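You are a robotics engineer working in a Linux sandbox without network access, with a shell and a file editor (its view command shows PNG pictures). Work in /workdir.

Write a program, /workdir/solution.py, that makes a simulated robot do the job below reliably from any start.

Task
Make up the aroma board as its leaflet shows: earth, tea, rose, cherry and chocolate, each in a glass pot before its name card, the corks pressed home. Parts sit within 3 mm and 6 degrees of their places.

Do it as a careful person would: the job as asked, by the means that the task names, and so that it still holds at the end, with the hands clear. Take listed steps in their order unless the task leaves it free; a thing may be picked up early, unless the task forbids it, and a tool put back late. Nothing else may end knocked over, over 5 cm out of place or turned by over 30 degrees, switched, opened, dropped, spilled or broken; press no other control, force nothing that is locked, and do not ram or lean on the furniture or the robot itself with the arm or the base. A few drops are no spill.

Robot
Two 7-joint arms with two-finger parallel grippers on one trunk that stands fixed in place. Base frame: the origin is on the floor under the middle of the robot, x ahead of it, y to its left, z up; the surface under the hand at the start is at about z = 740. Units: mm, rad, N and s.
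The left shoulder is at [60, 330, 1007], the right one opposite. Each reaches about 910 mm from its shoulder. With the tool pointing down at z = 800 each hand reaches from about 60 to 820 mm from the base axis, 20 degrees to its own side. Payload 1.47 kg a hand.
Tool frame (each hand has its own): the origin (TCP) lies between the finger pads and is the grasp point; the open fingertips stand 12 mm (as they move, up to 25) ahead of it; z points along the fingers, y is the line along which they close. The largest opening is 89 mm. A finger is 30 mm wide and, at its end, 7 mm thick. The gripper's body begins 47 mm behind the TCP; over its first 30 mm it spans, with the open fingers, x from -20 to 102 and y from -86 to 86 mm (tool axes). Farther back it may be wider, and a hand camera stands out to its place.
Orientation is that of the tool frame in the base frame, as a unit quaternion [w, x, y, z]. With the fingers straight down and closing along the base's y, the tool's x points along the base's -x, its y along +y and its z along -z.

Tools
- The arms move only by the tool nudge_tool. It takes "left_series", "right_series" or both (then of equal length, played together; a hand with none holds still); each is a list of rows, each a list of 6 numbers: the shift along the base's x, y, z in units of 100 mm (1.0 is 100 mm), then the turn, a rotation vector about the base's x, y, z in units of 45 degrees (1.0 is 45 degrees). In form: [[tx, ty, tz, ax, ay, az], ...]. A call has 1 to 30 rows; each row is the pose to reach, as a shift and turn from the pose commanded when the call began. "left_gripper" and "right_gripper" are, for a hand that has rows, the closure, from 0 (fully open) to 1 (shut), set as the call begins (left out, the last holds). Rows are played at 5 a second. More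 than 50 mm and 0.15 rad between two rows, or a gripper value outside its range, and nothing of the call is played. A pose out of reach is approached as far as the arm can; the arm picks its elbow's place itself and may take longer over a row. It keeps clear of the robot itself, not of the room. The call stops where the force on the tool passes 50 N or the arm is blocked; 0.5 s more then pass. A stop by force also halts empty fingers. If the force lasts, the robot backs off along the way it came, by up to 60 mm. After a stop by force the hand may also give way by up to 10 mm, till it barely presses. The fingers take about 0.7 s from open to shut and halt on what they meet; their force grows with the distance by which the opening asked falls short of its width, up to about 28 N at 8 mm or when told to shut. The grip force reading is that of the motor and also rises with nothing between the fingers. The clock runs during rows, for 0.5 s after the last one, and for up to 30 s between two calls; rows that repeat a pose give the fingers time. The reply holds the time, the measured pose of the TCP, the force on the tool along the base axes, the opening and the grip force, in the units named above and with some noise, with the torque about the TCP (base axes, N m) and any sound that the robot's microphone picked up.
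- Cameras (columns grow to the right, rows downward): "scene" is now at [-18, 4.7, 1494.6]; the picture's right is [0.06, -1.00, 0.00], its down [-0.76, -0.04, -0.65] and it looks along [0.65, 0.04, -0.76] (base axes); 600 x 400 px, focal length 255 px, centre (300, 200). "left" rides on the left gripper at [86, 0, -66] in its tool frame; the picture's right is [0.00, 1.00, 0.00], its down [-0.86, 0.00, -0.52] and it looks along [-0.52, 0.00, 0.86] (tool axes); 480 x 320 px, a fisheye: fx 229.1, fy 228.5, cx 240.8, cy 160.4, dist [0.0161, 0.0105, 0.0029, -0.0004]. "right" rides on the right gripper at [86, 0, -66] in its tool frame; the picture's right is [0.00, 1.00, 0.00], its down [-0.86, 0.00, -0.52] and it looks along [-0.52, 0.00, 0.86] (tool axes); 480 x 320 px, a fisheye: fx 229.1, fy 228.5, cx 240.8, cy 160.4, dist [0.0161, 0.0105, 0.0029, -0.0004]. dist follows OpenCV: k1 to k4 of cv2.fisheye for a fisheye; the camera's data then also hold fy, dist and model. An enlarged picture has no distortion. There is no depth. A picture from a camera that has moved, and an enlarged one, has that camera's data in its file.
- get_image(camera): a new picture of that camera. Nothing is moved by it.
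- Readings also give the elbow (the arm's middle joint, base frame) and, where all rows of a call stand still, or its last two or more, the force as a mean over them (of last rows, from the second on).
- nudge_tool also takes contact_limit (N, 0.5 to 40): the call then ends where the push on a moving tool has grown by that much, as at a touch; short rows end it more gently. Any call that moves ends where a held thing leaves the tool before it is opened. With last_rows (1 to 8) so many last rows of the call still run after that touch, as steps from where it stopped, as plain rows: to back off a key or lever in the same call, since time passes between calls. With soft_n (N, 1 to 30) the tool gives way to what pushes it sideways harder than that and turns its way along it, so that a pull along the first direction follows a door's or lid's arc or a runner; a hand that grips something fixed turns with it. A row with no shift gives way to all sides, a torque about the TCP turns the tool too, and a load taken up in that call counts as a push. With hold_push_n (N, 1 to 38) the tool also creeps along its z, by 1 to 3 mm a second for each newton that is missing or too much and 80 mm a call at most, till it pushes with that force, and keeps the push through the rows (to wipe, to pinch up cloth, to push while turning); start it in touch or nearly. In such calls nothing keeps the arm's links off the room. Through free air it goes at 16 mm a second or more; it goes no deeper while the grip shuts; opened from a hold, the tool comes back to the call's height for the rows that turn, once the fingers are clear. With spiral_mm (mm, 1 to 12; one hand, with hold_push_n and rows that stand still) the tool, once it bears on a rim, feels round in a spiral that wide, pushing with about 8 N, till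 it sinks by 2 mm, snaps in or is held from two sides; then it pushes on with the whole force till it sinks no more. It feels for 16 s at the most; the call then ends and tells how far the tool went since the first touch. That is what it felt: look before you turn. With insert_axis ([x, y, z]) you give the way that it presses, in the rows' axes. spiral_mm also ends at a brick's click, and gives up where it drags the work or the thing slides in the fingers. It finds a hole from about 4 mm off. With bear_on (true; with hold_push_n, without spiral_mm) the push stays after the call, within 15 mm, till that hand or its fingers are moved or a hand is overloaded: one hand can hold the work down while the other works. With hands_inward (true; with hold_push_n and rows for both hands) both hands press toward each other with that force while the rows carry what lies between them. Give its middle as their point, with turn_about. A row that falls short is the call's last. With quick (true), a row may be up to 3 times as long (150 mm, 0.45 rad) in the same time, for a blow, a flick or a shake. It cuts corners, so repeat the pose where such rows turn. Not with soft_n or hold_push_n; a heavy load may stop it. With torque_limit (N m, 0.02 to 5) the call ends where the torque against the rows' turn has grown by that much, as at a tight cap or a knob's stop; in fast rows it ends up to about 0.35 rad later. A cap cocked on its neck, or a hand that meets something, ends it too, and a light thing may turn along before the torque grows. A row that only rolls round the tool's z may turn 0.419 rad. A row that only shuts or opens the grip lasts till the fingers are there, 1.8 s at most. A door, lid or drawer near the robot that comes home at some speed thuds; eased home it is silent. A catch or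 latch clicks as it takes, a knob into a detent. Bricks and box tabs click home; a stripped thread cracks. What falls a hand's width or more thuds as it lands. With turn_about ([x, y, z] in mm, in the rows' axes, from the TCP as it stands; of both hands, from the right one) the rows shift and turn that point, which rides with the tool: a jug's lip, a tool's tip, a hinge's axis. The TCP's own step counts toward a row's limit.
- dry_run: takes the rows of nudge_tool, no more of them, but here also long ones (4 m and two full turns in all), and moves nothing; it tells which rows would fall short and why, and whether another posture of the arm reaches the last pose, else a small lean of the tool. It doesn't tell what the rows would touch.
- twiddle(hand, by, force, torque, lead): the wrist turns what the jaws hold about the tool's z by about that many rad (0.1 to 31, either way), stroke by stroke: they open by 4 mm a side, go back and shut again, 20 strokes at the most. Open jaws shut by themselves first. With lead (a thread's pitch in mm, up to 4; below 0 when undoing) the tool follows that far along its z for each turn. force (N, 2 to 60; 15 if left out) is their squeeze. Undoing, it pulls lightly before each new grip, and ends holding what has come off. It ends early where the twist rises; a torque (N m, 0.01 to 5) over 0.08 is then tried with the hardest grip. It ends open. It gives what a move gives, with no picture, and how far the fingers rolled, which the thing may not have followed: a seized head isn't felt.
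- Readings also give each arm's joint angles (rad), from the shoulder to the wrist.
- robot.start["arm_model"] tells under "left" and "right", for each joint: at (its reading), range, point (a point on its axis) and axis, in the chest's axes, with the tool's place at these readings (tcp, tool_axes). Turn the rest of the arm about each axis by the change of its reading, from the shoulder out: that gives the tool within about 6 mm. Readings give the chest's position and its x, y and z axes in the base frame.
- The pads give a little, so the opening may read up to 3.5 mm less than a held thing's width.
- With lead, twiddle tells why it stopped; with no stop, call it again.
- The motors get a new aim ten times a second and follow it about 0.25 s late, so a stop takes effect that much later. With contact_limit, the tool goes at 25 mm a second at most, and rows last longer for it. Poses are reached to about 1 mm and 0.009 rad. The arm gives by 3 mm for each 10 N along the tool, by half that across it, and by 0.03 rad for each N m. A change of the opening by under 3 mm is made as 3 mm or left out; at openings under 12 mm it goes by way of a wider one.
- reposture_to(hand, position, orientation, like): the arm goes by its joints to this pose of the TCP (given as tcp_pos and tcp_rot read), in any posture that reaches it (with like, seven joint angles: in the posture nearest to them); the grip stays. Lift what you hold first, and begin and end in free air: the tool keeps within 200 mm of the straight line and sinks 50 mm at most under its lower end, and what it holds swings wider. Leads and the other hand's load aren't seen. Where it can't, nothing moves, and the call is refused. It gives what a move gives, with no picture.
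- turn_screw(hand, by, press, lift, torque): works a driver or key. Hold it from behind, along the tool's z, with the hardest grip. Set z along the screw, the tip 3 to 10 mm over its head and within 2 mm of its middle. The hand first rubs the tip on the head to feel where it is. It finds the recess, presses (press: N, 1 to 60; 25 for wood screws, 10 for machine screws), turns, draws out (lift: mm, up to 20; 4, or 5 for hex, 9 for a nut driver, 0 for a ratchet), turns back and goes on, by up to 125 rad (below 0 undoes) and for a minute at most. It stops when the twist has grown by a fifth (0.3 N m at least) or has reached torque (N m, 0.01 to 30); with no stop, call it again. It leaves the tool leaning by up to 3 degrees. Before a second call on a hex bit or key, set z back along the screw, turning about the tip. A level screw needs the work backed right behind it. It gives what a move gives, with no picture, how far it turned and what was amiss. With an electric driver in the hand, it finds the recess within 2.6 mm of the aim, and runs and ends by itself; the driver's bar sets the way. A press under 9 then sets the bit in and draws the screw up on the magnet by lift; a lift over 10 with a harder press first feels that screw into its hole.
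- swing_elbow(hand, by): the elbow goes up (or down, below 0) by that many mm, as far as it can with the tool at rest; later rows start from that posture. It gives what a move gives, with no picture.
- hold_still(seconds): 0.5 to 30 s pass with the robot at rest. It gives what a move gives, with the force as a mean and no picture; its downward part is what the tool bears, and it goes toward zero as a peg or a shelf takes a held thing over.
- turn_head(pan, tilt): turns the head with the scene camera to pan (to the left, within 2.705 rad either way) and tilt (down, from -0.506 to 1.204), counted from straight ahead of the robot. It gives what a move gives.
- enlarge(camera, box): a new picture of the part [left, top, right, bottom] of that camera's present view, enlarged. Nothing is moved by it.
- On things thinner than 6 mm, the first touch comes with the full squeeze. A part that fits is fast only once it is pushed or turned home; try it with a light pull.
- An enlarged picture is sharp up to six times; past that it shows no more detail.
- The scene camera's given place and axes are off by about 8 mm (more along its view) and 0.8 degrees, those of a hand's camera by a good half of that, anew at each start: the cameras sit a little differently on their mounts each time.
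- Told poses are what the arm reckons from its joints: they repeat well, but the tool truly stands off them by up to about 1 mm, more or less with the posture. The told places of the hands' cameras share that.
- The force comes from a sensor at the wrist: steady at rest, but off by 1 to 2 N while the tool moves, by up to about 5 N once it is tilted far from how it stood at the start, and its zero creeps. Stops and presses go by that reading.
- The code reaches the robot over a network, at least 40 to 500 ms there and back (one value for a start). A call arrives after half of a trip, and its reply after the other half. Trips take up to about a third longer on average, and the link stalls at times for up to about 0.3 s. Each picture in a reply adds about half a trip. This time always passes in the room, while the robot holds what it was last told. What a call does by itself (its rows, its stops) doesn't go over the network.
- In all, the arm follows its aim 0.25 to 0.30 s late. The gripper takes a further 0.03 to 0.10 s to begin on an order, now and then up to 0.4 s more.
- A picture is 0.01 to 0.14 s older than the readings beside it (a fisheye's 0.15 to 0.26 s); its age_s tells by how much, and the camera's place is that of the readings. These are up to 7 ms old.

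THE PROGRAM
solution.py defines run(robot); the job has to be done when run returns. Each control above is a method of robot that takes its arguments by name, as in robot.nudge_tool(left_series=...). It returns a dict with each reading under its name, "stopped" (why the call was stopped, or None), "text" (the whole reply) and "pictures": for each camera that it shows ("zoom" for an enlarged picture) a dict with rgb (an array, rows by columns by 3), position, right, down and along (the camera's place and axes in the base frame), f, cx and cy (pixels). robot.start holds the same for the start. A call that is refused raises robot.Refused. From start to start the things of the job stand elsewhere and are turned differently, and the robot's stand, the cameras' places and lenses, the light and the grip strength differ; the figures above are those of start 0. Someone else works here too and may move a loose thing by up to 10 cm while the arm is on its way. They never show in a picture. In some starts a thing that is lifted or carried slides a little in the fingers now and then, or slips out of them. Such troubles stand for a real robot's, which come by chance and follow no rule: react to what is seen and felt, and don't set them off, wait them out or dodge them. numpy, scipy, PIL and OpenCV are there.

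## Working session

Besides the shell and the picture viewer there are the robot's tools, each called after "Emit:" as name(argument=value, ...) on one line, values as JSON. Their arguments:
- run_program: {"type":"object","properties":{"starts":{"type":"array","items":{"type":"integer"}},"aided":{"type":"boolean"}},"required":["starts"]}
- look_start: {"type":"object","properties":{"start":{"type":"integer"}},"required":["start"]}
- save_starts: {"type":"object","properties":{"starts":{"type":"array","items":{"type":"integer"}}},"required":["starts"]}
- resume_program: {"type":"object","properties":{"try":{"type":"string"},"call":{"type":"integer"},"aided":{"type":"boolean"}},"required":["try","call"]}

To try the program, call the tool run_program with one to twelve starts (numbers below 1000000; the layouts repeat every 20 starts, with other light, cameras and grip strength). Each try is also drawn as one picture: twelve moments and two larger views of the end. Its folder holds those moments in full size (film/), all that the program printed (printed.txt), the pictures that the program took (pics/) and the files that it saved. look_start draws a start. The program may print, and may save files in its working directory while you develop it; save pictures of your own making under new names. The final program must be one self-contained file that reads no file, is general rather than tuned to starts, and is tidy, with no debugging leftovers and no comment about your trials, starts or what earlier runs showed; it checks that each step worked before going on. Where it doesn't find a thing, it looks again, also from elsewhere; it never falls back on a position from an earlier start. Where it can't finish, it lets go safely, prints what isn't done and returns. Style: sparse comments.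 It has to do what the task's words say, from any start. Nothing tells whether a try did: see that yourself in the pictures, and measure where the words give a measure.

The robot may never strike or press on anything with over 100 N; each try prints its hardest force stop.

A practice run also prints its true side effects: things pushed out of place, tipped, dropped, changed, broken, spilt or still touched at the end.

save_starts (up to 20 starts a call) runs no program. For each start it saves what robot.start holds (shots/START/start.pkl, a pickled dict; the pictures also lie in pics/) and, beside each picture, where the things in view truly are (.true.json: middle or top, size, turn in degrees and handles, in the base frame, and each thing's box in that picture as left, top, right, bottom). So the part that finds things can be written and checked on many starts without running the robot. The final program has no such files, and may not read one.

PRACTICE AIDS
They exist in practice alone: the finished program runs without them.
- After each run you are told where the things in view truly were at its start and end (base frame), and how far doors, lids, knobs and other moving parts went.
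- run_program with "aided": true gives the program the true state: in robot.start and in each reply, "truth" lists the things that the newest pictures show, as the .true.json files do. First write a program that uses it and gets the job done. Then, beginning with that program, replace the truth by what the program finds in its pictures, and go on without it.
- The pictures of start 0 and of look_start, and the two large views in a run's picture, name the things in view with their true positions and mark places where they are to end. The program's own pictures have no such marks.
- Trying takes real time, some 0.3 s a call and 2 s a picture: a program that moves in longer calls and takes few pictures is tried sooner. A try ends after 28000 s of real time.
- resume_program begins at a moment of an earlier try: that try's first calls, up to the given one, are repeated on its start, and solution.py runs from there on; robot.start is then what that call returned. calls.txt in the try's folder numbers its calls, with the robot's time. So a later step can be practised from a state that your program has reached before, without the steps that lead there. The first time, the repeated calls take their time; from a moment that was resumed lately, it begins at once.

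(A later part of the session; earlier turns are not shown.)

```bash
cd /workdir && cat src/f_job.py; cat devwrap.py build.py
```

```text
# ---------------------------------------------------------------- the job

STEPS = ('card', 'pot', 'aroma', 'cork')
ENTRY_DEPTH = {'card': SEAT_DEPTH, 'pot': SEAT_DEPTH, 'cork': PLUG_LENGTH}
NUDGES = np.array([(0, 0), (0, 1), (0, -1), (1, 0), (-1, 0), (1, 1), (-1, -1), (1, -1), (-1, 1)], float)


def rim_of(view, thing):
    """The silhouette of a lumpy thing, as points about its middle."""
    points, tangents, style = outline(thing, view.eye)
    normals, offsets, weight, _ = view.measure(points, tangents, style, 4)
    offsets = median_filter(offsets * (weight > .3), 5, mode='wrap')
    return points + normals * offsets[:, None] - thing.p


class Job:
    def __init__(self, robot):
        self.robot = robot
        self.hands = [Hand(robot, 'left'), Hand(robot, 'right')]
        self.head_mount = np.zeros(7)
        self.site = None
        self.loose = []
        self.done = set()
        self.stray = None

    # ------------------------------------------------------------ what is where

    def seat(self, kind, index):
        return seat_of(self.site.board, kind, index)

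    def seated(self):
        return [standing(kind, self.seat(kind, i)) for kind, i in self.done if kind != 'aroma']

    def room(self, without=None, open_pot=None):
        seated = [t for t in self.seated() if open_pot is None or length(t.p - self.seat('pot', open_pot).p) > 1]
        return Room(self.site, [t for t in self.loose if t is not without] + seated)

    def wanted(self, kind):
        return [name for i, name in enumerate(NAMES) if (kind, i) not in self.done]

    def head_view(self, points=None):
        """The scene camera's picture, enlarged on these points if any are given."""
        whole = View(self.robot.get_image(camera='scene')['pictures']['scene'], self.head_mount) \
            if points is None else self.whole
        if points is None:
            self.whole = whole
            return whole
        pixels, size = whole.project(points), np.array(whole.blind.shape[::-1])
        half = size / 2 * min((np.ptp(pixels, axis=0) / size).max(), 1)
        middle = np.clip((pixels.min(0) + pixels.max(0)) / 2, half, size - half)
        box = np.r_[middle - half, middle + half].round().astype(int).tolist()
        return View(self.robot.enlarge(camera='scene', box=box)['pictures']['zoom'], self.head_mount)

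    def board_view(self):
        return self.head_view(self.site.mat.pose.out(corners([*-MAT_HALF - 20, 0], [*MAT_HALF + 20, 0])))

    def find_site(self):
        for pan in (None, 0., .5, -.5):
            if pan is not None:
                self.robot.turn_head(pan=pan, tilt=.87)
            mat = find_mat(self.head_view())
            if mat:
                self.site = Site(mat)
                view = self.board_view()
                self.site.board = find_board(view, self.site)
                if self.site.board:
                    return view
        raise Setback('the board is nowhere to be seen')

    def calibrate(self, hand):
        """Finds the board and the hand camera's true mounting together, from several sides."""
        board, room, views = self.site.board, self.room(), []
        near = np.clip(board.pose.into(hand.shoulder)[1], -2 * PITCH, 2 * PITCH)
        far = near - hand.sign * 2 * PITCH
        for y, lean, heading, distance in ((near, 25, 0, 270), (near, 25, 45, 200), (near, 5, -60, 230),
                                           (far, 35, -30, 200), (far, 55, -15, 270), (near, 35, -75, 200)):
            at = board.pose.out(np.array([20, y, 0]))
            _, tool = vantage(hand, at, room, distance, lean, heading * hand.sign)
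            if tool:
                self.travel(hand, tool, room, FULL_OPENING)
                views.append(hand.look(at))
        if len(views) < 3:
            raise Setback(f"the {hand.side} hand can't see the board")
        board = board_near(views[0], board, 25)
        for reach in (12, 5, 2):
            board = fit(views, board, [20, 20, 6, .01, .01, 3], reach, mount=hand.mount)
        if board.support < .45:
            hand.mount[:] = 0
            raise Setback("the board doesn't fit the hand camera's pictures")
        self.site.board = board

    def align_head(self, view):
        """Corrects the scene camera so that it sees the board where the hands found it."""
        board, mat = self.site.board, self.site.mat
        seen = board_near(view, board, 25, [20, 20, 20, .01, .01, 3])
        self.head_mount[:3] += view.pose.R.T @ (board.p - seen.p)
        view.correct(self.head_mount)
        fit([view], board, [.01] * 6, 6, mount=self.head_mount)
        self.whole.correct(self.head_mount)
        mat = find_mat(view) or mat
        mat.pose.p[2] = board.p[2] - BOARD_THICKNESS
        self.site.mat = fit([view], mat, [20, 20, .01, .01, .01, 2], 8)

    def prepare(self):
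        for hand in self.hands:
            self.park(hand)
        view = self.find_site()
        self.loose = self.things_in(view, self.site.mat.p, MAT_HALF + 20)
        for hand in self.hands:
            self.calibrate(hand)
            self.park(hand)
        self.align_head(view)

    def things_in(self, view, middle, half, kinds=STEPS):
        for thing in self.seated() + [t for t in self.loose if t.kind not in kinds]:
            view.hide(thing.hull())
        return find_things(view, self.site, [kind for kind in kinds if self.wanted(kind)], middle, half)

    def keep_best(self, found):
        """Takes stock: no more things of a kind than are still to be placed."""
        self.loose, kept = [], []
        for thing in sorted(found, key=lambda t: -t.quality):
            if all(length(thing.p - other.p) > .7 * (thing.half[1] + other.half[1]) for other in kept):
                kept.append(thing)
        for kind in STEPS:
            things, names = [t for t in kept if t.kind == kind], self.wanted(kind)
            self.loose += name_them(things, names) if kind in TINTS else things[:len(names)]

    def survey(self):
        """Looks over the table from the head."""
        for hand in self.hands:
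            self.park(hand)
        found, half = [], np.array([260, 230])
        for y in (-360, 0, 360):
            middle = self.site.mat.pose.out(np.array([-50, y, 10]))
            view = self.head_view(middle + corners([*-half, 0], [*half, 0]))
            if y == 0:
                board = board_near(view, self.site.board, 110)
                if board.support > .3 and length(board.p - self.site.board.p) > 5:
                    self.site.board = board
            found += self.things_in(view, middle, half - [20, 10])
        self.keep_best(found)

    def sweep(self, kind):
        """Looks over the table with the hand cameras."""
        found = [t for t in self.loose if t.quality > .65]
        for hand in self.hands:
            for x, y in ((-200, 70), (0, 70), (130, 280), (-30, 330), (-200, 330), (-340, 200)):
                at = self.site.mat.pose.out(np.array([x, y * hand.sign, 10]))
                room = self.room()
                _, tool = vantage(hand, at, room, 300, 45 if kind == 'card' else 25)
                if tool:
                    self.travel(hand, tool, room, FULL_OPENING)
                    found += self.things_in(hand.look(at, 150), at, 200, {kind, 'pot', 'cork', 'aroma'})
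        self.keep_best(found)

    # ------------------------------------------------------------ moving

    def park(self, hand):
        if length(hand.aim.p - hand.home.p) > 5:
            hand.rise(TABLE_Z + 230)
            if not hand.reposture(hand.home):
                hand.move(hand.home)

    def travel(self, hand, goal, room, opening=None):
        for other in self.hands:
            if other is not hand:
                self.park(other)
        width = opening or hand.opening
        path = route(hand, goal, room, width)
        if (hand.twisted() and not hand.load) or not hand.reaches(path):
            hand.rise(TABLE_Z + 240)
            if not hand.reposture(goal.shifted(max(TABLE_Z + 240 - goal.p[2], 0) * Z)):
                self.park(hand)
            path = route(hand, goal, room, width)
        for pose in path[:-1]:
            hand.move(pose, opening)
        sinking = length((goal.p - hand.aim.p)[:2]) < 2
        if sinking and (hand.load or room.clearance(goal.out(gripper(round(width)))) < 20):
            hand.move(goal, opening, wary=True)
        else:
            hand.move(goal, opening)

    # ------------------------------------------------------------ choosing

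    def plan(self, thing, index, hands, keep=None):
        room = self.room(thing, index if thing.kind == 'cork' else None)
        ways = [way for hand in hands for way in grasps(thing, hand, self.room(thing), keep)]
        return best_plan(thing.kind, ways, self.seat(thing.kind, index), room) or self.plan_aside(thing, ways, room)

    def plan_aside(self, thing, ways, room):
        """A plan that stands the thing upright on a free spot which both hands reach."""
        if thing.kind == 'card':
            return None
        spots = grid([400, -200], [580, 200], 20).reshape(-1, 3)
        spots = spots[(abs(self.site.beyond_mat(spots)) > 32) & (self.site.beyond_board(spots) > 40)]
        spots[:, 2] = self.site.ground(spots)
        space = np.array([room.clearance(spot + circle(r, 24, 16)[0]) for spot in spots for r in (20, 50)])
        spots = spots[space.reshape(-1, 2).min(1) > 8]
        aim = (thing.p + self.site.board.p - 150 * X) / 2
        plans = [best_plan(thing.kind, ways, Pose(spot + thing.half[2] * Z, np.eye(3)), room, aside=True)
                 for spot in sorted(spots, key=lambda s: length(s - aim))[:24:3]]
        plan = min(filter(None, plans), key=lambda p: p.cost, default=None)
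        return plan and replace(plan, cost=plan.cost + 20)

    def choose(self, kind, index):
        """The thing for this seat and its plan. Of like things, the other seats get their share."""
        things = [t for t in self.loose if t.kind == kind and (kind not in TINTS or t.name == NAMES[index])]
        seats = [index] + [i for i in range(5) if i != index and (kind, i) not in self.done and kind not in TINTS]
        plans = [[self.plan(settled_in_place(t), i, self.hands) for t in things] for i in seats]
        costs = np.array([[p.cost + 10 * max(.75 - t.quality, 0) if p else 200 for p, t in zip(row, things)]
                          for row in plans])
        costs[0] = 1.5 * costs[0] - 250
        for i, j in zip(*linear_sum_assignment(costs)):
            if i == 0 and plans[0][j]:
                return things[j], plans[0][j]
        return None, None

    # ------------------------------------------------------------ picking up

    def spot(self, hand, guess, heading):
        """Looks at a thing from above and finds it, also if it has been moved."""
        card, lying = guess.kind == 'card', guess.axis[2] < .5
        normal = guess.pose.R[:, 0] if card else guess.axis if lying else None
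        room = self.room()
        _, tool = vantage(hand, guess.p, room, 225, 50 if card and not lying else 30, heading, normal)
        if not tool:
            raise Setback(f'no good view of the {guess.kind}')
        self.travel(hand, tool, room, FULL_OPENING)
        view = hand.look(guess.p, 130)
        kinds = {'pot', 'cork', 'aroma', guess.kind}
        found = [t for t in self.things_in(view, guess.p, 140, kinds) if t.quality > .58]
        others = [t for t in self.loose if t is not guess]
        like = [t for t in found if t.kind == guess.kind]
        if guess.kind in TINTS:
            like = [t for t in like if t.likeness[NAMES.index(guess.name)] > max(.12, .6 * t.likeness.max())]
        else:
            like = [t for t in like if all(length(t.p - o.p) > 20 for o in others)]
        thing = min(like, key=lambda t: length(t.p - guess.p), default=None)
        for new in found:
            old = min(others, key=lambda o: length(o.p - new.p), default=None)
            if new is not thing and new.kind != 'card':
                if old and old.kind == new.kind and length(old.p - new.p) < 18:
                    old.pose = new.pose
                elif new.quality > .7:
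                    others.append(new)
        self.loose = others
        if not thing:
            raise Setback(f"the {guess.kind} isn't where it was")
        thing.name = guess.name
        if card:
            turns = [turn(thing.axis, yaw) for yaw in range(-18, 19, 3)]
            thing = seek([view], thing, lattice(8, 8, 0, step=1), turns, [8, 8, 1.5, 2, 2, 10])
        thing = settled_in_place(thing)
        if thing.kind == 'aroma':
            thing.rim = rim_of(view, thing)
        self.loose.append(thing)
        return thing, view

    def confirm(self, hand, thing, first):
        """Pins the thing down with a second look from just above it."""
        views = [first, hand.look(thing.p, 110)]
        lean = {'aroma': .01, 'card': 3}.get(thing.kind, 15)
        turns = [np.eye(3)] + [turn(a, d) for a in (X, Y) for d in (-lean, lean) if lean > 1]
        turns += [turn(thing.axis, yaw) for yaw in (-10, -5, 5, 10) if thing.kind == 'card']
        seen = seek(views, thing, lattice(12, 12, 4, step=2), turns, [8, 8, 6, lean, lean, 10])
        if seen.support < .4 or follows(views[1], seen) < .4:
            raise Setback(f'the {thing.kind} has moved')
        rest = np.r_[seen.p[:2], self.site.ground(seen.p) + HALF[thing.kind][2]]
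        if angle(seen.axis, Z) < 4 and abs(seen.p[2] - rest[2]) < 4:
            upright = Pose(rest, swing(seen.axis, Z) @ seen.pose.R)
            seen = fit(views, seen, [8, 8, .3, .3, .3, 10], 2, prior=upright)
        thing.pose, thing.scale = settled(seen).pose, seen.scale

    def fetch(self, guess, plan, index):
        hand = plan.hand
        thing, first = self.spot(hand, guess, heading_of(plan.pick.R))
        plan = self.plan(thing, index, [hand])
        if not plan:
            raise Setback(f"the {hand.side} hand can't take the {thing.kind} there")
        self.travel(hand, plan.pick.shifted(58 * way_out(plan.pick)), self.room(), plan.opening + 12)
        self.confirm(hand, thing, first)
        plan = self.plan(thing, index, [hand], plan.pick.R)
        if not plan:
            raise Setback(f"the {hand.side} hand can't take the {thing.kind} there")
        up = way_out(plan.pick)
        above = plan.pick.shifted(38 * up)
        if length(rotvec(above.R @ hand.aim.R.T)) > .15:
            self.travel(hand, plan.pick.shifted(58 * up), self.room(), plan.opening)
        hand.move(above, plan.opening)
        if hand.feel(-38 * up, 4):
            if (hand.pose.p - plan.pick.p) @ up > 3:
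                raise Setback(f'the fingers met something beside the {thing.kind}')
            hand.move(hand.aim.shifted(up))
        hand.grip(plan.width)
        if abs(hand.opening - plan.width) > (7 if thing.kind == 'aroma' else 3):
            hand.set_opening(plan.opening)
            raise Setback(f'the {thing.kind} is not between the fingers')
< truncated lines 301-320 >
            play = [6, 1, 6 if slid or turned else .8, .4, 8 if turned else 1, 1.5]
            seen = fit([view], seen, play, 1.5, frame, expected.pose)
        if seen.support > .35:
            hand.load = replace(seen, pose=hand.pose.inverse() @ seen.pose)

    def find_seat(self, view, kind, index):
        """Where the thing has to go, as this picture shows it."""
        if kind in ('aroma', 'cork'):
            seat = self.seat(kind, index)
            pot = seek([view], Thing('pot', self.seat('pot', index)), lattice(8, 8, 0, step=2), [np.eye(3)],
                       [6, 6, 1, .5, .5, .01])
            if pot.support < .5:
                raise Setback(f'the pot for {NAMES[index]} is not in its place')
            return seat.shifted((pot.pose.out(RIM_Z * Z) - seat.p) * [1, 1, 0])
        for thing in self.seated():
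            if thing.kind == 'card':
                view.hide(thing.hull())
        board = fit([view], self.site.board, [4, 4, 1, .01, .01, .5], 4)
        if board.support < .6:
            board = max(board, board_near(view, board, 28), key=lambda b: b.support)
        if board.support < .45:
            raise Setback('the board is not where it was')
        self.site.board = board
        return self.seat(kind, index)

    def tool_for(self, hand, seat):
        """The tool's pose that has the thing in the hand upright at the seat."""
        held = hand.held()
        R = {'card': seat.R @ held.pose.R.T, 'aroma': np.eye(3)}.get(held.kind, swing(held.axis, Z)) @ hand.pose.R
        return Pose(seat.p - R @ hand.load.p, R)

    def deliver(self, hand, index):
        kind = hand.load.kind
        room = self.room(open_pot=index if kind == 'cork' else None)
        lift = RIM_OVER_AROMA + 30 if kind == 'aroma' else ENTRY_DEPTH[kind] + 18
        _, put = putting(kind, self.seat(kind, index), hand, hand.load.pose, hand.opening, room,
                         lift * (kind == 'aroma'))
        if not put:
            raise Setback(f"the {kind} can't be put in as it is held")
        ahead = unit(np.cross(Z, put.R[:, 1]))
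        back = 0 if kind == 'card' else max((put.R @ (CAMERA.p - hand.load.p)) @ ahead - 5, 52)
        self.travel(hand, put.shifted(lift * Z - back * ahead), self.room())
        view = hand.look(hand.pose.out(np.array([25, 0, 35])), 135)
        self.check_load(hand, view)
        view.hide(hand.held().hull())
        seat = self.find_seat(view, kind, index)
        hand.snapped = False
        if kind == 'aroma':
            self.drop_in(hand, seat)
        else:
            self.insert(hand, seat)
        hand.let_go(8, 40)

    def hover(self, hand, seat):
        """Brings the thing over a seat, checking that it hasn't slid on the way."""
        for _ in range(3):
            goal = self.tool_for(hand, seat)
            hand.rise(goal.p[2])
            hand.move(goal.shifted(max(hand.aim.p[2] - goal.p[2], 0) * Z), wary=True)
            before = hand.load.pose
            self.check_load(hand, hand.look(hand.held().p, 100))
            if length(hand.load.p - before.p) < 2:
                break

    def drop_in(self, hand, seat):
        rim = seat.p[2] + RIM_OVER_AROMA
        self.hover(hand, seat.shifted((RIM_OVER_AROMA + 24) * Z))
        tool = self.tool_for(hand, seat)
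        hand.settle(tool.shifted((rim + 2.5 - tool.out(gripper(round(hand.opening)))[:, 2].min()) * Z))

    def insert(self, hand, seat):
        """Lowers the thing into its seat; where it meets the seat's edge, it tries next to that."""
        kind = hand.load.kind
        depth = ENTRY_DEPTH[kind]
        for stride in (1., 2.):
            self.hover(hand, seat.shifted((depth + 8) * Z))
            home = self.tool_for(hand, seat)
            for nudge in NUDGES[int(stride > 1):]:
                start = home.shifted(np.r_[stride * nudge, depth + 4])
                hand.settle(start)
                hand.feel(-(depth + 9) * Z)
                if 3.5 < hand.pose.p[2] - home.p[2] < depth - 3.5:
                    hand.feel((home.p[2] - 8 - hand.aim.p[2]) * Z, 6)
                if hand.pose.p[2] - home.p[2] < 3.5:
                    return
                hand.rise(start.p[2])
        raise Setback(f"the {kind} doesn't go in")

    def set_aside(self, hand, put):
        """Stands the held thing down at the tool's pose put."""
        self.travel(hand, put.shifted(20 * Z), self.room())
        self.check_load(hand, hand.look(hand.held().p, 100))
        spot = put @ hand.load.pose
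        ground = self.site.ground(spot.p) + hand.load.half[2]
        hand.move(self.tool_for(hand, Pose(np.r_[spot.p[:2], ground + 10], np.eye(3))), wary=True)
        hand.feel(-20 * Z)
        self.loose.append(hand.held())
        hand.let_go(12, 50)

    def press(self, hand, cork):
        """Presses a cork with the fingertips until it snaps, keeping the push upright."""
        room, points, options = self.room(open_pot=None), gripper(14), []
        for lean in (0, 10, 20, 30):
            for heading in HEADINGS:
                R = tool_turn(lean, heading)
                tip = np.array([-15 * (lean > 0), 0, tip_length(14)])
                tool = Pose(cork.pose.out(cork.half[2] * Z) - R @ tip, R)
                options.append((hand.strain(tool) + lean / 8 + length(rotvec(R @ hand.aim.R.T)), tool))
        tool = next((t for cost, t in sorted(options, key=lambda o: o[0])
                     if cost < np.inf and room.clearance(t.out(points) + 5 * Z) > 3), None)
        if not tool:
            return False
        hand.move(tool.shifted(20 * Z), 14)
        hand.settle(tool.shifted(6 * Z))
        rest, firm = hand.force, False
        for _ in range(20 * hand.feel(-12 * Z)):
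            push = hand.force - rest
            firm = hand.snapped or push[2] > 40
            if firm:
                break
            hand.play([hand.aim.shifted(np.r_[np.clip(.6 * push[:2], -3, 3), -3])] * 3)
        hand.play(between(hand.aim, Pose(hand.pose.p + 2 * Z, hand.aim.R), 8))
        hand.move(tool.shifted(45 * Z))
        return firm

    def inspect(self, hand, kind, index):
        """The thing in its seat as the hand's camera sees it, or None."""
        seat = standing(kind, self.seat(kind, index), NAMES[index])
        if kind == 'aroma':
            room = self.room()
            _, tool = vantage(hand, seat.p, room, 200, 25, heading_of(hand.aim.R))
            self.travel(hand, tool, room, 60)
        view = hand.look(seat.p, 100)
        lean, sink = (.01, 1.5) if kind == 'aroma' else (4, 3)
        reach = 8 if kind == 'aroma' else 4
        seen = seek([view], seat, lattice(reach, reach, 0, step=1), [np.eye(3)], [6, 6, sink, lean, lean, 2])
        off = seen.p - seat.p
        if kind == 'aroma':
            return seen if seen.support > .5 and length(off) < 12 else None
        return seen if seen.support > .6 and length(off[:2]) < 5 and abs(off[2]) < 5 and angle(seen.axis, Z) < 7 else None

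    # ------------------------------------------------------------ the whole

    def recover(self):
        """Brings the hands up into free air, and notes what they have lost."""
        for hand in self.hands:
            if hand.load and not hand.holds():
                self.stray, hand.load = hand.held(), None
            hand.rise(self.site.board.p[2] + 110)

    def put_down(self, hand):
        thing = hand.held()
        way = Plan(0, hand, hand.aim, hand.load.pose, hand.opening, hand.opening)
        plan = self.plan_aside(thing, [way], self.room())
        if not plan:
            raise Setback(f'there is no place to put the {thing.kind} down')
        self.set_aside(hand, plan.put)

    def place(self, kind, index):
        misses = 0
        for _ in range(4):
            try:
                hand = next((h for h in self.hands if h.load), None)
                if self.stray:
                    self.stray = None
                    self.survey()
                if not hand:
                    thing, plan = self.choose(kind, index)
                    for search in (self.survey, lambda: self.sweep(kind)):
                        if not plan:
                            search()
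                            thing, plan = self.choose(kind, index)
                    if not plan:
                        raise Setback(f'no {kind} within reach')
                    plan = self.fetch(thing, plan, index)
                    hand = plan.hand
                    if plan.aside:
                        self.set_aside(hand, plan.put)
                        continue
                elif misses > 1:
                    misses = 0
                    self.put_down(hand)
                    continue
                self.deliver(hand, index)
                seen = self.inspect(hand, kind, index)
                if not seen:
                    self.stray = standing(kind, self.seat(kind, index), NAMES[index])
                    raise Setback(f'the {kind} is not seated')
                self.done.add((kind, index))
                if kind == 'cork' and not any(self.press(hand, seen) for _ in range(2)):
                    print(f"The cork for {NAMES[index]} didn't snap home.")
                return True
            except Setback as setback:
                print(f'{NAMES[index]} {kind}: {setback}')
                misses += 1
                self.recover()
        return False


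def run(robot):
    job = Job(robot)
    job.prepare()
    for kind in STEPS:
        job.survey()
        if not all(job.place(kind, index) for index in range(5)):
            break
    for hand in job.hands:
        job.park(hand)
    missing = [f'{NAMES[i]} {kind}' for kind in STEPS for i in range(5) if (kind, i) not in job.done]
    print('Not done: ' + ', '.join(missing) if missing else 'The aroma board is made up.')


# ======================= development wrapper (not part of the final program) =======================
import pickle as _pk, traceback as _tb, sys as _sys, time as _time
_LOG = open('log.txt', 'w')
_PICS = []
def _log(*a):
    print(*a, file=_LOG); _LOG.flush()
def _f(v, n=1): return np.round(np.asarray(v, float), n).tolist()
def _desc(t):
    return None if t is None else f"{t.kind}{':' + t.name if t.name else ''}@{_f(t.p)} rot{_f(np.degrees(rotvec(t.pose.R)))} s{t.support:.2f} q{t.quality:.2f}" + (f' k{t.scale:.2f}' if t.kind == 'aroma' else '')
class _Spy:
    def __init__(s, r): s._r = r; s.start = r.start; s.Refused = r.Refused; s.n = 0; s.t = 0; s.truth = None
    def __getattr__(s, name):
        def call(**k):
            who = '<'.join(f.name for f in _tb.extract_stack()[-2:-7:-1] if f.name not in ('play', '_w', '<genexpr>', '<listcomp>'))
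            s.n += 1
            try: r = getattr(s._r, name)(**k)
            except s.Refused as e:
                _log(f'#{s.n} {name} REFUSED {e} {who}'); raise
            s.t = r.get('time_s', s.t)
            if r.get('truth'): s.truth = r['truth']
            if name in ('enlarge', 'get_image'):
                p = r['pictures']['zoom' if name == 'enlarge' else k['camera']]
                _PICS.append(dict(n=s.n, who=who, cam=k['camera'], pic={a: b for a, b in p.items() if a != 'rgb'}, truth=r.get('truth'),
                                  state=_state()))
                _log(f'#{s.n} pic {k} {who}')
            elif name == 'dry_run':
                if 'every row is in reach' not in r: _log(f'#{s.n} dry', r['text'][:200], who)
            elif name in ('nudge_tool', 'reposture_to'):
                h = k.get('hand') or ('left' if 'left_series' in k else 'right')
                hand = [x for x in _JOB[0].hands if x.side == h][0]
                goal = np.array(k['position']) if 'position' in k else hand.aim.p + 100 * np.array(k[h + '_series'][-1][:3])
                _log(f"#{s.n} t{s.t} {h[0]} {name[:5]} {who} {r[h + '_tcp_pos']} e{_f(r[h + '_tcp_pos'] - goal)} F{r[h + '_wrist_force']} w{r[h + '_gripper_width']}/{r[h + '_grasp_force']} q{_f(r[h + '_joint angles'])}",
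                     (r['stopped'] or '')[:130], r.get('heard', ''))
            return r
        return call
_JOB = []
def _pack(t): return t and dict(kind=t.kind, p=t.p.copy(), R=t.pose.R.copy(), name=t.name, scale=t.scale, quality=t.quality)
def _state():
    j = _JOB[0]
    return dict(hands={h.side: dict(p=h.pose.p, R=h.pose.R, mount=h.mount.copy(), opening=h.opening, load=_pack(h.load)) for h in j.hands},
                head=j.head_mount.copy(), loose=[_pack(t) for t in j.loose], done=set(j.done),
                mat=j.site and _pack(j.site.mat), board=j.site and _pack(j.site.board))
def _true(job, t):
    key = {'pot': 'glass pot', 'cork': 'cork', 'card': 'name card'}.get(t.kind, '')
    c = [x for x in job.robot.truth or [] if isinstance(x, dict) and key in x['name'] and (key or not any(k in x['name'] for k in ('pot', 'cork', 'card')))]
    x = min(c, key=lambda x: length(t.p - x['centre']), default=None)
    return '' if not x or length(t.p - x['centre']) > 40 else f"TRUE d{_f(t.p - x['centre'])} tilt{x['tilt']} yaw{x['yaw']}"
def _wrap(cls, name, after):
    f = getattr(cls, name)
    def _w(*a, **k):
        r = f(*a, **k)
        try: _log('  *', name, after(r, *a))
        except Exception as e: _log('  *', name, 'LOGERR', repr(e))
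        return r
    setattr(cls, name, _w)
_init = Job.__init__
def _i(s, r): _JOB.append(s); _init(s, r)
Job.__init__ = _i
_wrap(Job, 'calibrate', lambda r, j, h: f'{_f(h.mount[:3])} {_f(np.degrees(h.mount[3:6]), 2)} {_desc(j.site.board)}')
_wrap(Job, 'keep_best', lambda r, j, f: ''.join('\n      ' + _desc(t) for t in j.loose))
_wrap(Job, 'choose', lambda r, j, k, i: f'==== {k} {i} ' + (f'{_desc(r[0])} {r[1].hand.side} cost{r[1].cost:.1f} aside={r[1].aside}' if r[0] else 'none'))
_wrap(Job, 'spot', lambda r, j, *a: _desc(r[0]) + ' ' + _true(j, r[0]))
_wrap(Job, 'confirm', lambda r, j, h, t, v: _desc(t) + ' ' + _true(j, t))
_wrap(Job, 'fetch', lambda r, j, *a: f'cost{r.cost:.1f} width{r.width:.1f} head{heading_of(r.pick.R):.0f} load {_desc(r.hand.load)}')
_wrap(Job, 'check_load', lambda r, j, h, v: _desc(h.load) + ' ' + _true(j, h.held()))
_wrap(Job, 'find_seat', lambda r, j, v, k, i: f'{_f(r.p)} {_desc(j.site.board)}')
_wrap(Job, 'inspect', lambda r, j, h, k, i: r and f'{_desc(r)} off{_f(r.p - j.seat(k, i).p)} ' + _true(j, r))
_wrap(Job, 'press', lambda r, *a: r)
_print = print
def print(*a, **k):
    _print(*a, **k)
    if 'file' not in k: _log('!!', *a)
_run = run
def run(robot):
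    spy = _Spy(robot)
    try: _run(spy)
    except Exception:
        _log(_tb.format_exc()); _print(_tb.format_exc()[-500:])
    finally:
        _pk.dump(_PICS, open('pics.pkl', 'wb')); _print('calls', spy.n, 't', spy.t, 'cpu', round(_time.process_time()))
import glob,sys
s=''.join(open(f).read() for f in sorted(glob.glob('/workdir/src/*.py')))
if 'final' not in sys.argv:
    s+=open('/workdir/devwrap.py').read()
    for a in sys.argv[1:]: s+=open(a).read()
open('/workdir/solution.py','w').write(s); compile(s,'solution.py','exec'); print(len(s.splitlines()),'lines')
```

```bash
cd /workdir && sed -n 296,326p src/f_job.py; cat tl.py; cat lg.py; cat u15.py; cat u14.py; ls; ls runs | tail -30
```

```text
            hand.move(hand.aim.shifted(up))
        hand.grip(plan.width)
        if abs(hand.opening - plan.width) > (7 if thing.kind == 'aroma' else 3):
            hand.set_opening(plan.opening)
            raise Setback(f'the {thing.kind} is not between the fingers')
        self.loose.remove(thing)
        hand.load = replace(thing, pose=plan.grip.shifted((plan.pick.p - hand.pose.p) @ hand.pose.R * [1, 0, 1]), sunk=0)
        hand.move(hand.aim.shifted(20 * up), wary=True)
        return plan

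    # ------------------------------------------------------------ putting in

    def check_load(self, hand, view):
        """Measures how the thing sits in the fingers, as it may have slid or turned."""
        if not hand.holds():
            raise Setback(f'the {hand.load.kind} has slipped out')
        expected, across = hand.held(), hand.pose.R[:, 1]
        frame = np.c_[unit(np.cross(across, Z)), across, unit(np.cross(np.cross(across, Z), across))]
        if expected.kind == 'aroma':
            seen = seek([view], expected, lattice(4, 0, 10, step=2) @ frame.T, [np.eye(3)],
                        [2, 1, 3, .01, .01, .01], frame)
        else:
            turns = [turn(across, pitch) for pitch in range(-24, 25, 3)]
            seen = seek([view], expected, lattice(12, 0, 15, step=1.5) @ frame.T, turns, [6, 1, 6, .4, 8, 1.5], frame)
            slid, turned = abs(seen.p[2] - expected.p[2]) > 2.8, angle(seen.axis, expected.axis) > 3.5
            play = [6, 1, 6 if slid or turned else .8, .4, 8 if turned else 1, 1.5]
            seen = fit([view], seen, play, 1.5, frame, expected.pose)
        if seen.support > .35:
            hand.load = replace(seen, pose=hand.pose.inverse() @ seen.pose)

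    def find_seat(self, view, kind, index):
import pickle,json,glob,os,sys,time
for _f in sorted(glob.glob('/workdir/src/*.py')): exec(compile(open(_f).read(),_f,'exec'),globals())
from sheet import sheet
np.set_printoptions(precision=2,suppress=True,linewidth=200)
def draw(v,things,z=2,crop=None,raw=None,col=(0,255,255)):
    im=cv2.resize(np.clip(v.rgb if raw is None else raw,0,255).astype(np.uint8),None,fx=z,fy=z,interpolation=cv2.INTER_CUBIC)
    for t in things:
        P=outline(t,v.eye)[0]
        for p in v.project(P): cv2.circle(im,tuple(int(k) for k in np.clip(((p+.5)*z-.5)*8,-9e4,9e4)),7,col,-1,cv2.LINE_AA,3)
        if crop is None: cv2.putText(im,f'{t.kind[:2]} {t.name[:4]} {t.support:.2f}',tuple(int(k) for k in np.clip(v.project(P).min(0)*z,-999,9999)),0,.4,(255,255,255),1,cv2.LINE_AA)
    if crop is not None:
        u=v.project(outline(things[0],v.eye)[0])*z; c=(u.min(0)+u.max(0))/2; r=(u.max(0)-u.min(0)).max()*crop/2
        im=cv2.resize(cv2.getRectSubPix(im,(int(2*r),int(2*r)),(float(c[0]),float(c[1]))),(440,440),interpolation=cv2.INTER_AREA)
    return im
def loadlog(s,run='010'): return pickle.load(open(f'/workdir/runs/{run}_start{s}/log.pkl','rb'))
STARTS=(1,2,3,4,5,7,8,9,16,17)

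def loadrun(run):
    """pictures of a run, keyed by call number"""
    d=f'/workdir/runs/{run}'; P=pickle.load(open(d+'/pics.pkl','rb'))
    files=sorted(f for f in glob.glob(d+'/pics/*.png') if not os.path.basename(f).startswith('000_'))
    assert len(files)==len(P),(len(files),len(P))
    for p,f in zip(P,files): p['file']=f
    return {p['n']:p for p in P}
def viewof(p,mount=None):
    pic=dict(p['pic'],rgb=cv2.imread(p['file'])[...,::-1].copy())
    st=p['state']
    return View(pic,(st['head'] if p['cam']=='scene' else st['hands'][p['cam']]['mount']) if mount is None else mount)
def raw(p): return cv2.imread(p['file'])[...,::-1].copy()
def unpack(d): return d and Thing(d['kind'],Pose(d['p'],d['R']),d['name'],d['scale'],quality=d['quality'])
def toolof(p): h=p['state']['hands'][p['cam']]; return Pose(h['p'],h['R'])
def heldof(p):
    l=unpack(p['state']['hands'][p['cam']]['load'])
    return l and replace(l,pose=toolof(p)@l.pose)
def siteof(p): return Site(unpack(p['state']['mat']),unpack(p['state']['board']))
def save(name,ims,cols):
    h=max(i.shape[0] for i in ims); w=max(i.shape[1] for i in ims)
    out=np.zeros((-(-len(ims)//cols)*h,cols*w,3),np.uint8)
    for k,i in enumerate(ims): out[k//cols*h:k//cols*h+i.shape[0],k%cols*w:k%cols*w+i.shape[1]]=i
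    cv2.imwrite('/workdir/v/'+name,out[...,::-1]); print(out.shape)
def label(im,s):
    im=im.copy(); cv2.putText(im,s,(4,16),0,.5,(255,255,0),1,cv2.LINE_AA); return im
def truthof(p,key,near):
    c=[x for x in p['truth'] or [] if isinstance(x,dict) and key in x['name']]
    x=min(c,key=lambda x:length(np.array(x['centre'])-near),default=None)
    return x if x and length(np.array(x['centre'])-near)<25 else None
def ring(im,v,pose,r,z,k,col,off=(0,0)):
    for q in v.project(pose.out(circle(r,z,90)[0])): cv2.circle(im,tuple(int(a) for a in ((q+.5-off)*k-.5)*8),6,col,-1,cv2.LINE_AA,3)
class Rb: pass
def jobof(p,start=0):
    rb=Rb(); rb.start=pickle.load(open(f'/workdir/shots/{start}/start.pkl','rb')); j=Job(rb); st=p['state']
    j.site=siteof(p); j.loose=[unpack(t) for t in st['loose']]; j.done=set(st['done']); j.head_mount=st['head']
    for h in j.hands:
        d=st['hands'][h.side]; h.pose=h.aim=Pose(d['p'],d['R']); h.mount=d['mount']; h.opening=d['opening']; h.load=unpack(d['load']); h.squeeze=17
    h=[h for h in j.hands if h.side==p['cam']]
    return j,(h[0] if h else None)
def handview(p,h):
    v=viewof(p)
    for side in (-1,1): v.hide(h.pose.out(finger(h.opening+2*bool(h.load),side)*[1.15,1,1]+Z))
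    return v
KEY={'pot':'glass pot','cork':'cork','card':'name card'}
import sys,re
run,a,b=sys.argv[1],int(sys.argv[2]),int(sys.argv[3])
n=0
for l in open(f'/workdir/runs/{run}/log.txt'):
    m=re.match(r'#(\d+)',l)
    if m: n=int(m[1])
    if a<=n<=b:
        l=l.rstrip()
        l=re.sub(r'<run|<<module>|<place','',l).replace(', ',',').replace(' nudge ',' ').replace('the force on the tool changed by as much as was asked','TOUCH')
        l=re.sub(r'; the commanded.*','',l)
        if 'q' not in sys.argv[4:]: l=re.sub(r' q\[.*?\]','',l)
        l=re.sub(r"\{'camera': ?'(\w+)',?(.*?)\}",r'\1',l)
        if 's' in sys.argv[4:] and l.startswith('#') and 'stopped' not in l and 'REFUSED' not in l and ' dry' not in l: continue
        print((f'[{n}]' if 's' in sys.argv[4:] and not l.startswith('#') else '')+l[:230])
# pin_down on spot + confirm pictures of round things
from tl import *
import collections
E=collections.defaultdict(list); ims=[]
kinds=sys.argv[1].split(',')
for run in [f'012_start{s}' for s in (1,3,4,5,7,8,9)]+['011_start1']:
    R=loadrun(run); ns=list(R)
    for a,b in zip(ns,ns[1:]):
        if not ('spot' in R[a]['who'] and 'confirm' in R[b]['who']): continue
        j,h=jobof(R[b]); g=j.loose[-1]
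        if g.kind not in kinds: continue
        views=[handview(R[a],jobof(R[a])[1]),handview(R[b],h)]
        t0=time.time(); one=pin_down(views[:1],g); two=pin_down(views,one); dt=time.time()-t0
        tr=truthof(R[b],KEY[g.kind],two.p)
        tl=[round(angle(t.axis,Z)) for t in (g,one,two)]
        if tr: E[g.kind].append(np.r_[two.p-tr['centre'],tl[2]-tr['tilt'],two.support,dt])
        if max(tl)>3 or two.support<.8:
            print(run,b,g.kind,tl,tr and (tr['tilt'],(one.p-tr['centre']).round(1),(two.p-tr['centre']).round(1)),round(one.support,2),round(two.support,2),round(follows(views[1],two),2))
            if tl[2]>3: ims.append(cv2.resize(label(draw(views[1],[two],3,1.5,raw(R[b])),f'{run} {b}'),(330,330)))
for k,e in E.items(): print(k,len(e),np.mean(e,0),np.std(e,0))
save('a.png',ims[:16],4)
# in-hand fits without / with finger mask, first picture of each carry
from tl import *
import collections
E=collections.defaultdict(list)
AK={'earth':'clod','tea':'tea ball','rose':'rose bud','cherry':'cherry','chocolate':'praline'}
for s in range(12):
    run=f'012_start{s}'; R=loadrun(run); prev=''
    for n,p in R.items():
        who,prev0=p['who'],prev; prev=who
        if p['cam']=='scene' or not who.startswith('look<deliver') or 'confirm' not in prev0: continue
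        j,h=jobof(p); b=h.held(); k=b.kind
        c=[x for x in p['truth'] if isinstance(x,dict) and (KEY[k] in x['name'] if k!='aroma' else AK[b.name] in x['name'] and 'card' not in x['name'])]
        tr=min(c,key=lambda x:length(b.p-x['centre']),default=None)
        if not tr or length(b.p-tr['centre'])>25: continue
        out=[]
        for masked in (1,0):
            j,h=jobof(p); j.check_load(h,handview(p,h) if masked else viewof(p)); t=h.held()
            e=np.r_[t.p-tr['centre'],0 if k=='aroma' else angle(t.axis,Z)-tr['tilt'],t.support]; E[k,masked].append(e); out.append(e)
        e0=b.p-tr['centre']; E[k,'before'].append(e0)
        if length(e0)>4 or length(out[1][:3])>3.3 or abs(out[1][3])>2: print(run,n,k,b.name,'before',e0.round(1),'tilt',tr['tilt'],round(angle(b.axis,Z)),'masked',out[0].round(1),'free',out[1].round(1))
for k,e in E.items(): print(k,len(e),np.mean(e,0),np.std(e,0))
build.py
cands.pkl
devlib.py
devwrap.py
explore1.py
explore2.py
explore3.py
explore4.py
explore5.py
explore6.py
fing.py
fit0.py
fit1.py
k1.py
kin.py
kin0.py
lg.py
mounts.pkl
pics
rim.pkl
runs
sheet.py
shots
show1.py
solution.py
src
src_v1
src_v2
start0
summ.py
summ2.py
t1.py
t10.py
t2.py
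t3.py
t4.py
t5.py
t6.py
t7.py
t8.py
t9.py
tl.py
tr.py
tr2.py
u1.py
u10.py
u11.py
u12.py
u13.py
u14.py
u15.py
u2.py
u3.py
u4.py
u5.py
u6.py
u7.py
u8.py
u9.py
v
vis0.py
006_start0
007_start0
008_start0
009_start0
010_start1
010_start16
010_start17
010_start2
010_start3
010_start4
010_start5
010_start7
010_start8
010_start9
011_start0
011_start1
011_start2
011_start3
012_start0
012_start1
012_start10
012_start11
012_start2
012_start3
012_start4
012_start5
012_start6
012_start7
012_start8
012_start9
```

View /workdir/start0/pics/000_scene.png

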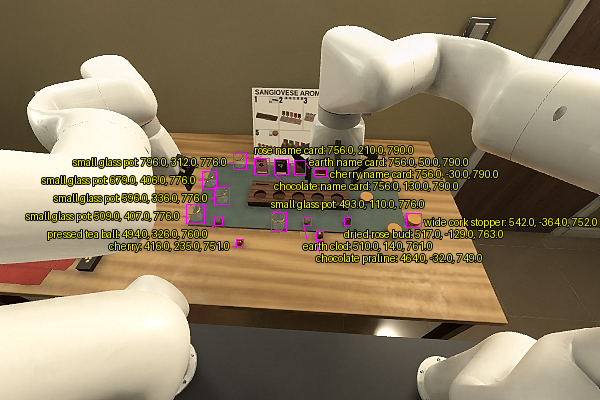

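```bash
cd /workdir && for s in 0 1 2 3 4 5 6 7 8 9 10 11; do echo "== $s"; grep '^!!' runs/012_start$s/log.txt | cut -c1-140; done; ls runs/012_start0 runs/012_start0/film | head -40; cat tr2.py
```

```text
== 0
!! cherry card: stopped in row 5 (right hand): the held thing left the tool
!! cherry card: no card within reach
!! cherry card: no card within reach
!! cherry card: no card within reach
!! Not done: cherry card, chocolate card, earth pot, tea pot, rose pot, cherry pot, chocolate pot, earth aroma, tea aroma, rose aroma, cherr
== 1
!! earth card: the card has moved
!! cherry cork: stopped in row 5 (right hand): the held thing left the tool
!! The aroma board is made up.
== 2
!! rose card: the card doesn't go in
!! rose card: the card can't be put in as it is held
!! rose card: there is no place to put the card down
!! rose card: the card can't be put in as it is held
!! Not done: rose card, cherry card, chocolate card, earth pot, tea pot, rose pot, cherry pot, chocolate pot, earth aroma, tea aroma, rose a
== 3
!! cherry cork: the right hand fell short
!! cherry cork: the pot for cherry is not in its place
!! cherry cork: the left hand fell short
!! Not done: cherry cork, chocolate cork
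== 4
!! The aroma board is made up.
== 5
!! rose pot: stopped in row 2 (left hand): the held thing left the tool
!! chocolate cork: the right hand can't take the cork there
!! chocolate cork: the right hand can't take the cork there
!! chocolate cork: the cork isn't where it was
!! chocolate cork: the right hand can't take the cork there
!! Not done: chocolate cork
== 6
!! rose card: the card doesn't go in
!! rose card: the card is not seated
!! rose card: no card within reach
!! rose card: no card within reach
!! Not done: rose card, cherry card, chocolate card, earth pot, tea pot, rose pot, cherry pot, chocolate pot, earth aroma, tea aroma, rose a
== 7
!! rose pot: the pot has moved
!! earth cork: stopped in row 6 (left hand): the held thing left the tool
!! The aroma board is made up.
== 8
!! tea pot: the pot has moved
!! The aroma board is made up.
== 9
!! chocolate card: the card doesn't go in
!! cherry aroma: the right hand can't take the aroma there
!! chocolate aroma: the aroma isn't where it was
!! chocolate aroma: the aroma isn't where it was
!! chocolate aroma: the aroma isn't where it was
!! The aroma board is made up.
== 10
!! earth card: the left hand can't take the card there
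!! rose card: the card doesn't go in
!! earth pot: stopped in row 5 (left hand): the force on the tool changed by as much as was asked
!! earth pot: stopped in row 5 (left hand): the force on the tool changed by as much as was asked
!! earth pot: stopped in row 5 (left hand): the force on the tool changed by as much as was asked
!! Not done: earth pot, tea pot, rose pot, cherry pot, chocolate pot, earth aroma, tea aroma, rose aroma, cherry aroma, chocolate aroma, ear
== 11
!! earth card: stopped in row 3 (left hand): the force on the tool changed by as much as was asked
!! earth card: the card doesn't go in
!! earth card: there is no place to put the card down
!! earth card: the card is not seated
!! Not done: earth card, tea card, rose card, cherry card, chocolate card, earth pot, tea pot, rose pot, cherry pot, chocolate pot, earth ar
runs/012_start0:
calls.txt
film
film.png
log.txt
pics
pics.pkl
printed.txt
solution.py

runs/012_start0/film:
00_0s.png
01_21s.png
02_48s.png
03_76s.png
04_99s.png
05_126s.png
06_150s.png
07_191s.png
08_242s.png
09_302s.png
10_375s.png
11_450s.png
import pickle,sys,numpy as np
# true moves of things that are not held and not at a seat
for run in sys.argv[1:]:
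    P=pickle.load(open(f'/workdir/runs/{run}/pics.pkl','rb')); last={}; print('==',run)
    for p in P:
        st=p['state']
        for t in p['truth'] or []:
            if not isinstance(t,dict): continue
            k=t['name']; c=np.array(t['centre'],float); L=last.setdefault(k,[])
            if any(h['load'] and np.linalg.norm(h['p']-c)<75 for h in st['hands'].values()): continue
            if not any(np.linalg.norm(c-o)<3 and abs(t['tilt']-ti)<5 for o,ti in L):
                L.append((c,t['tilt']))
                seat=('card' in k and abs(c[0]-665)<5 and abs(c[2]-802)<2) or ('card' not in k and abs(c[0]-611)<9 and c[2]>770 and (t['tilt']<3 or not ('pot' in k or 'cork' in k)))
                if p['n']>8 and not seat: print(' ',p['n'],p['who'][:24],k,c.tolist(),'tilt',t['tilt'],'yaw',t['yaw'])
```

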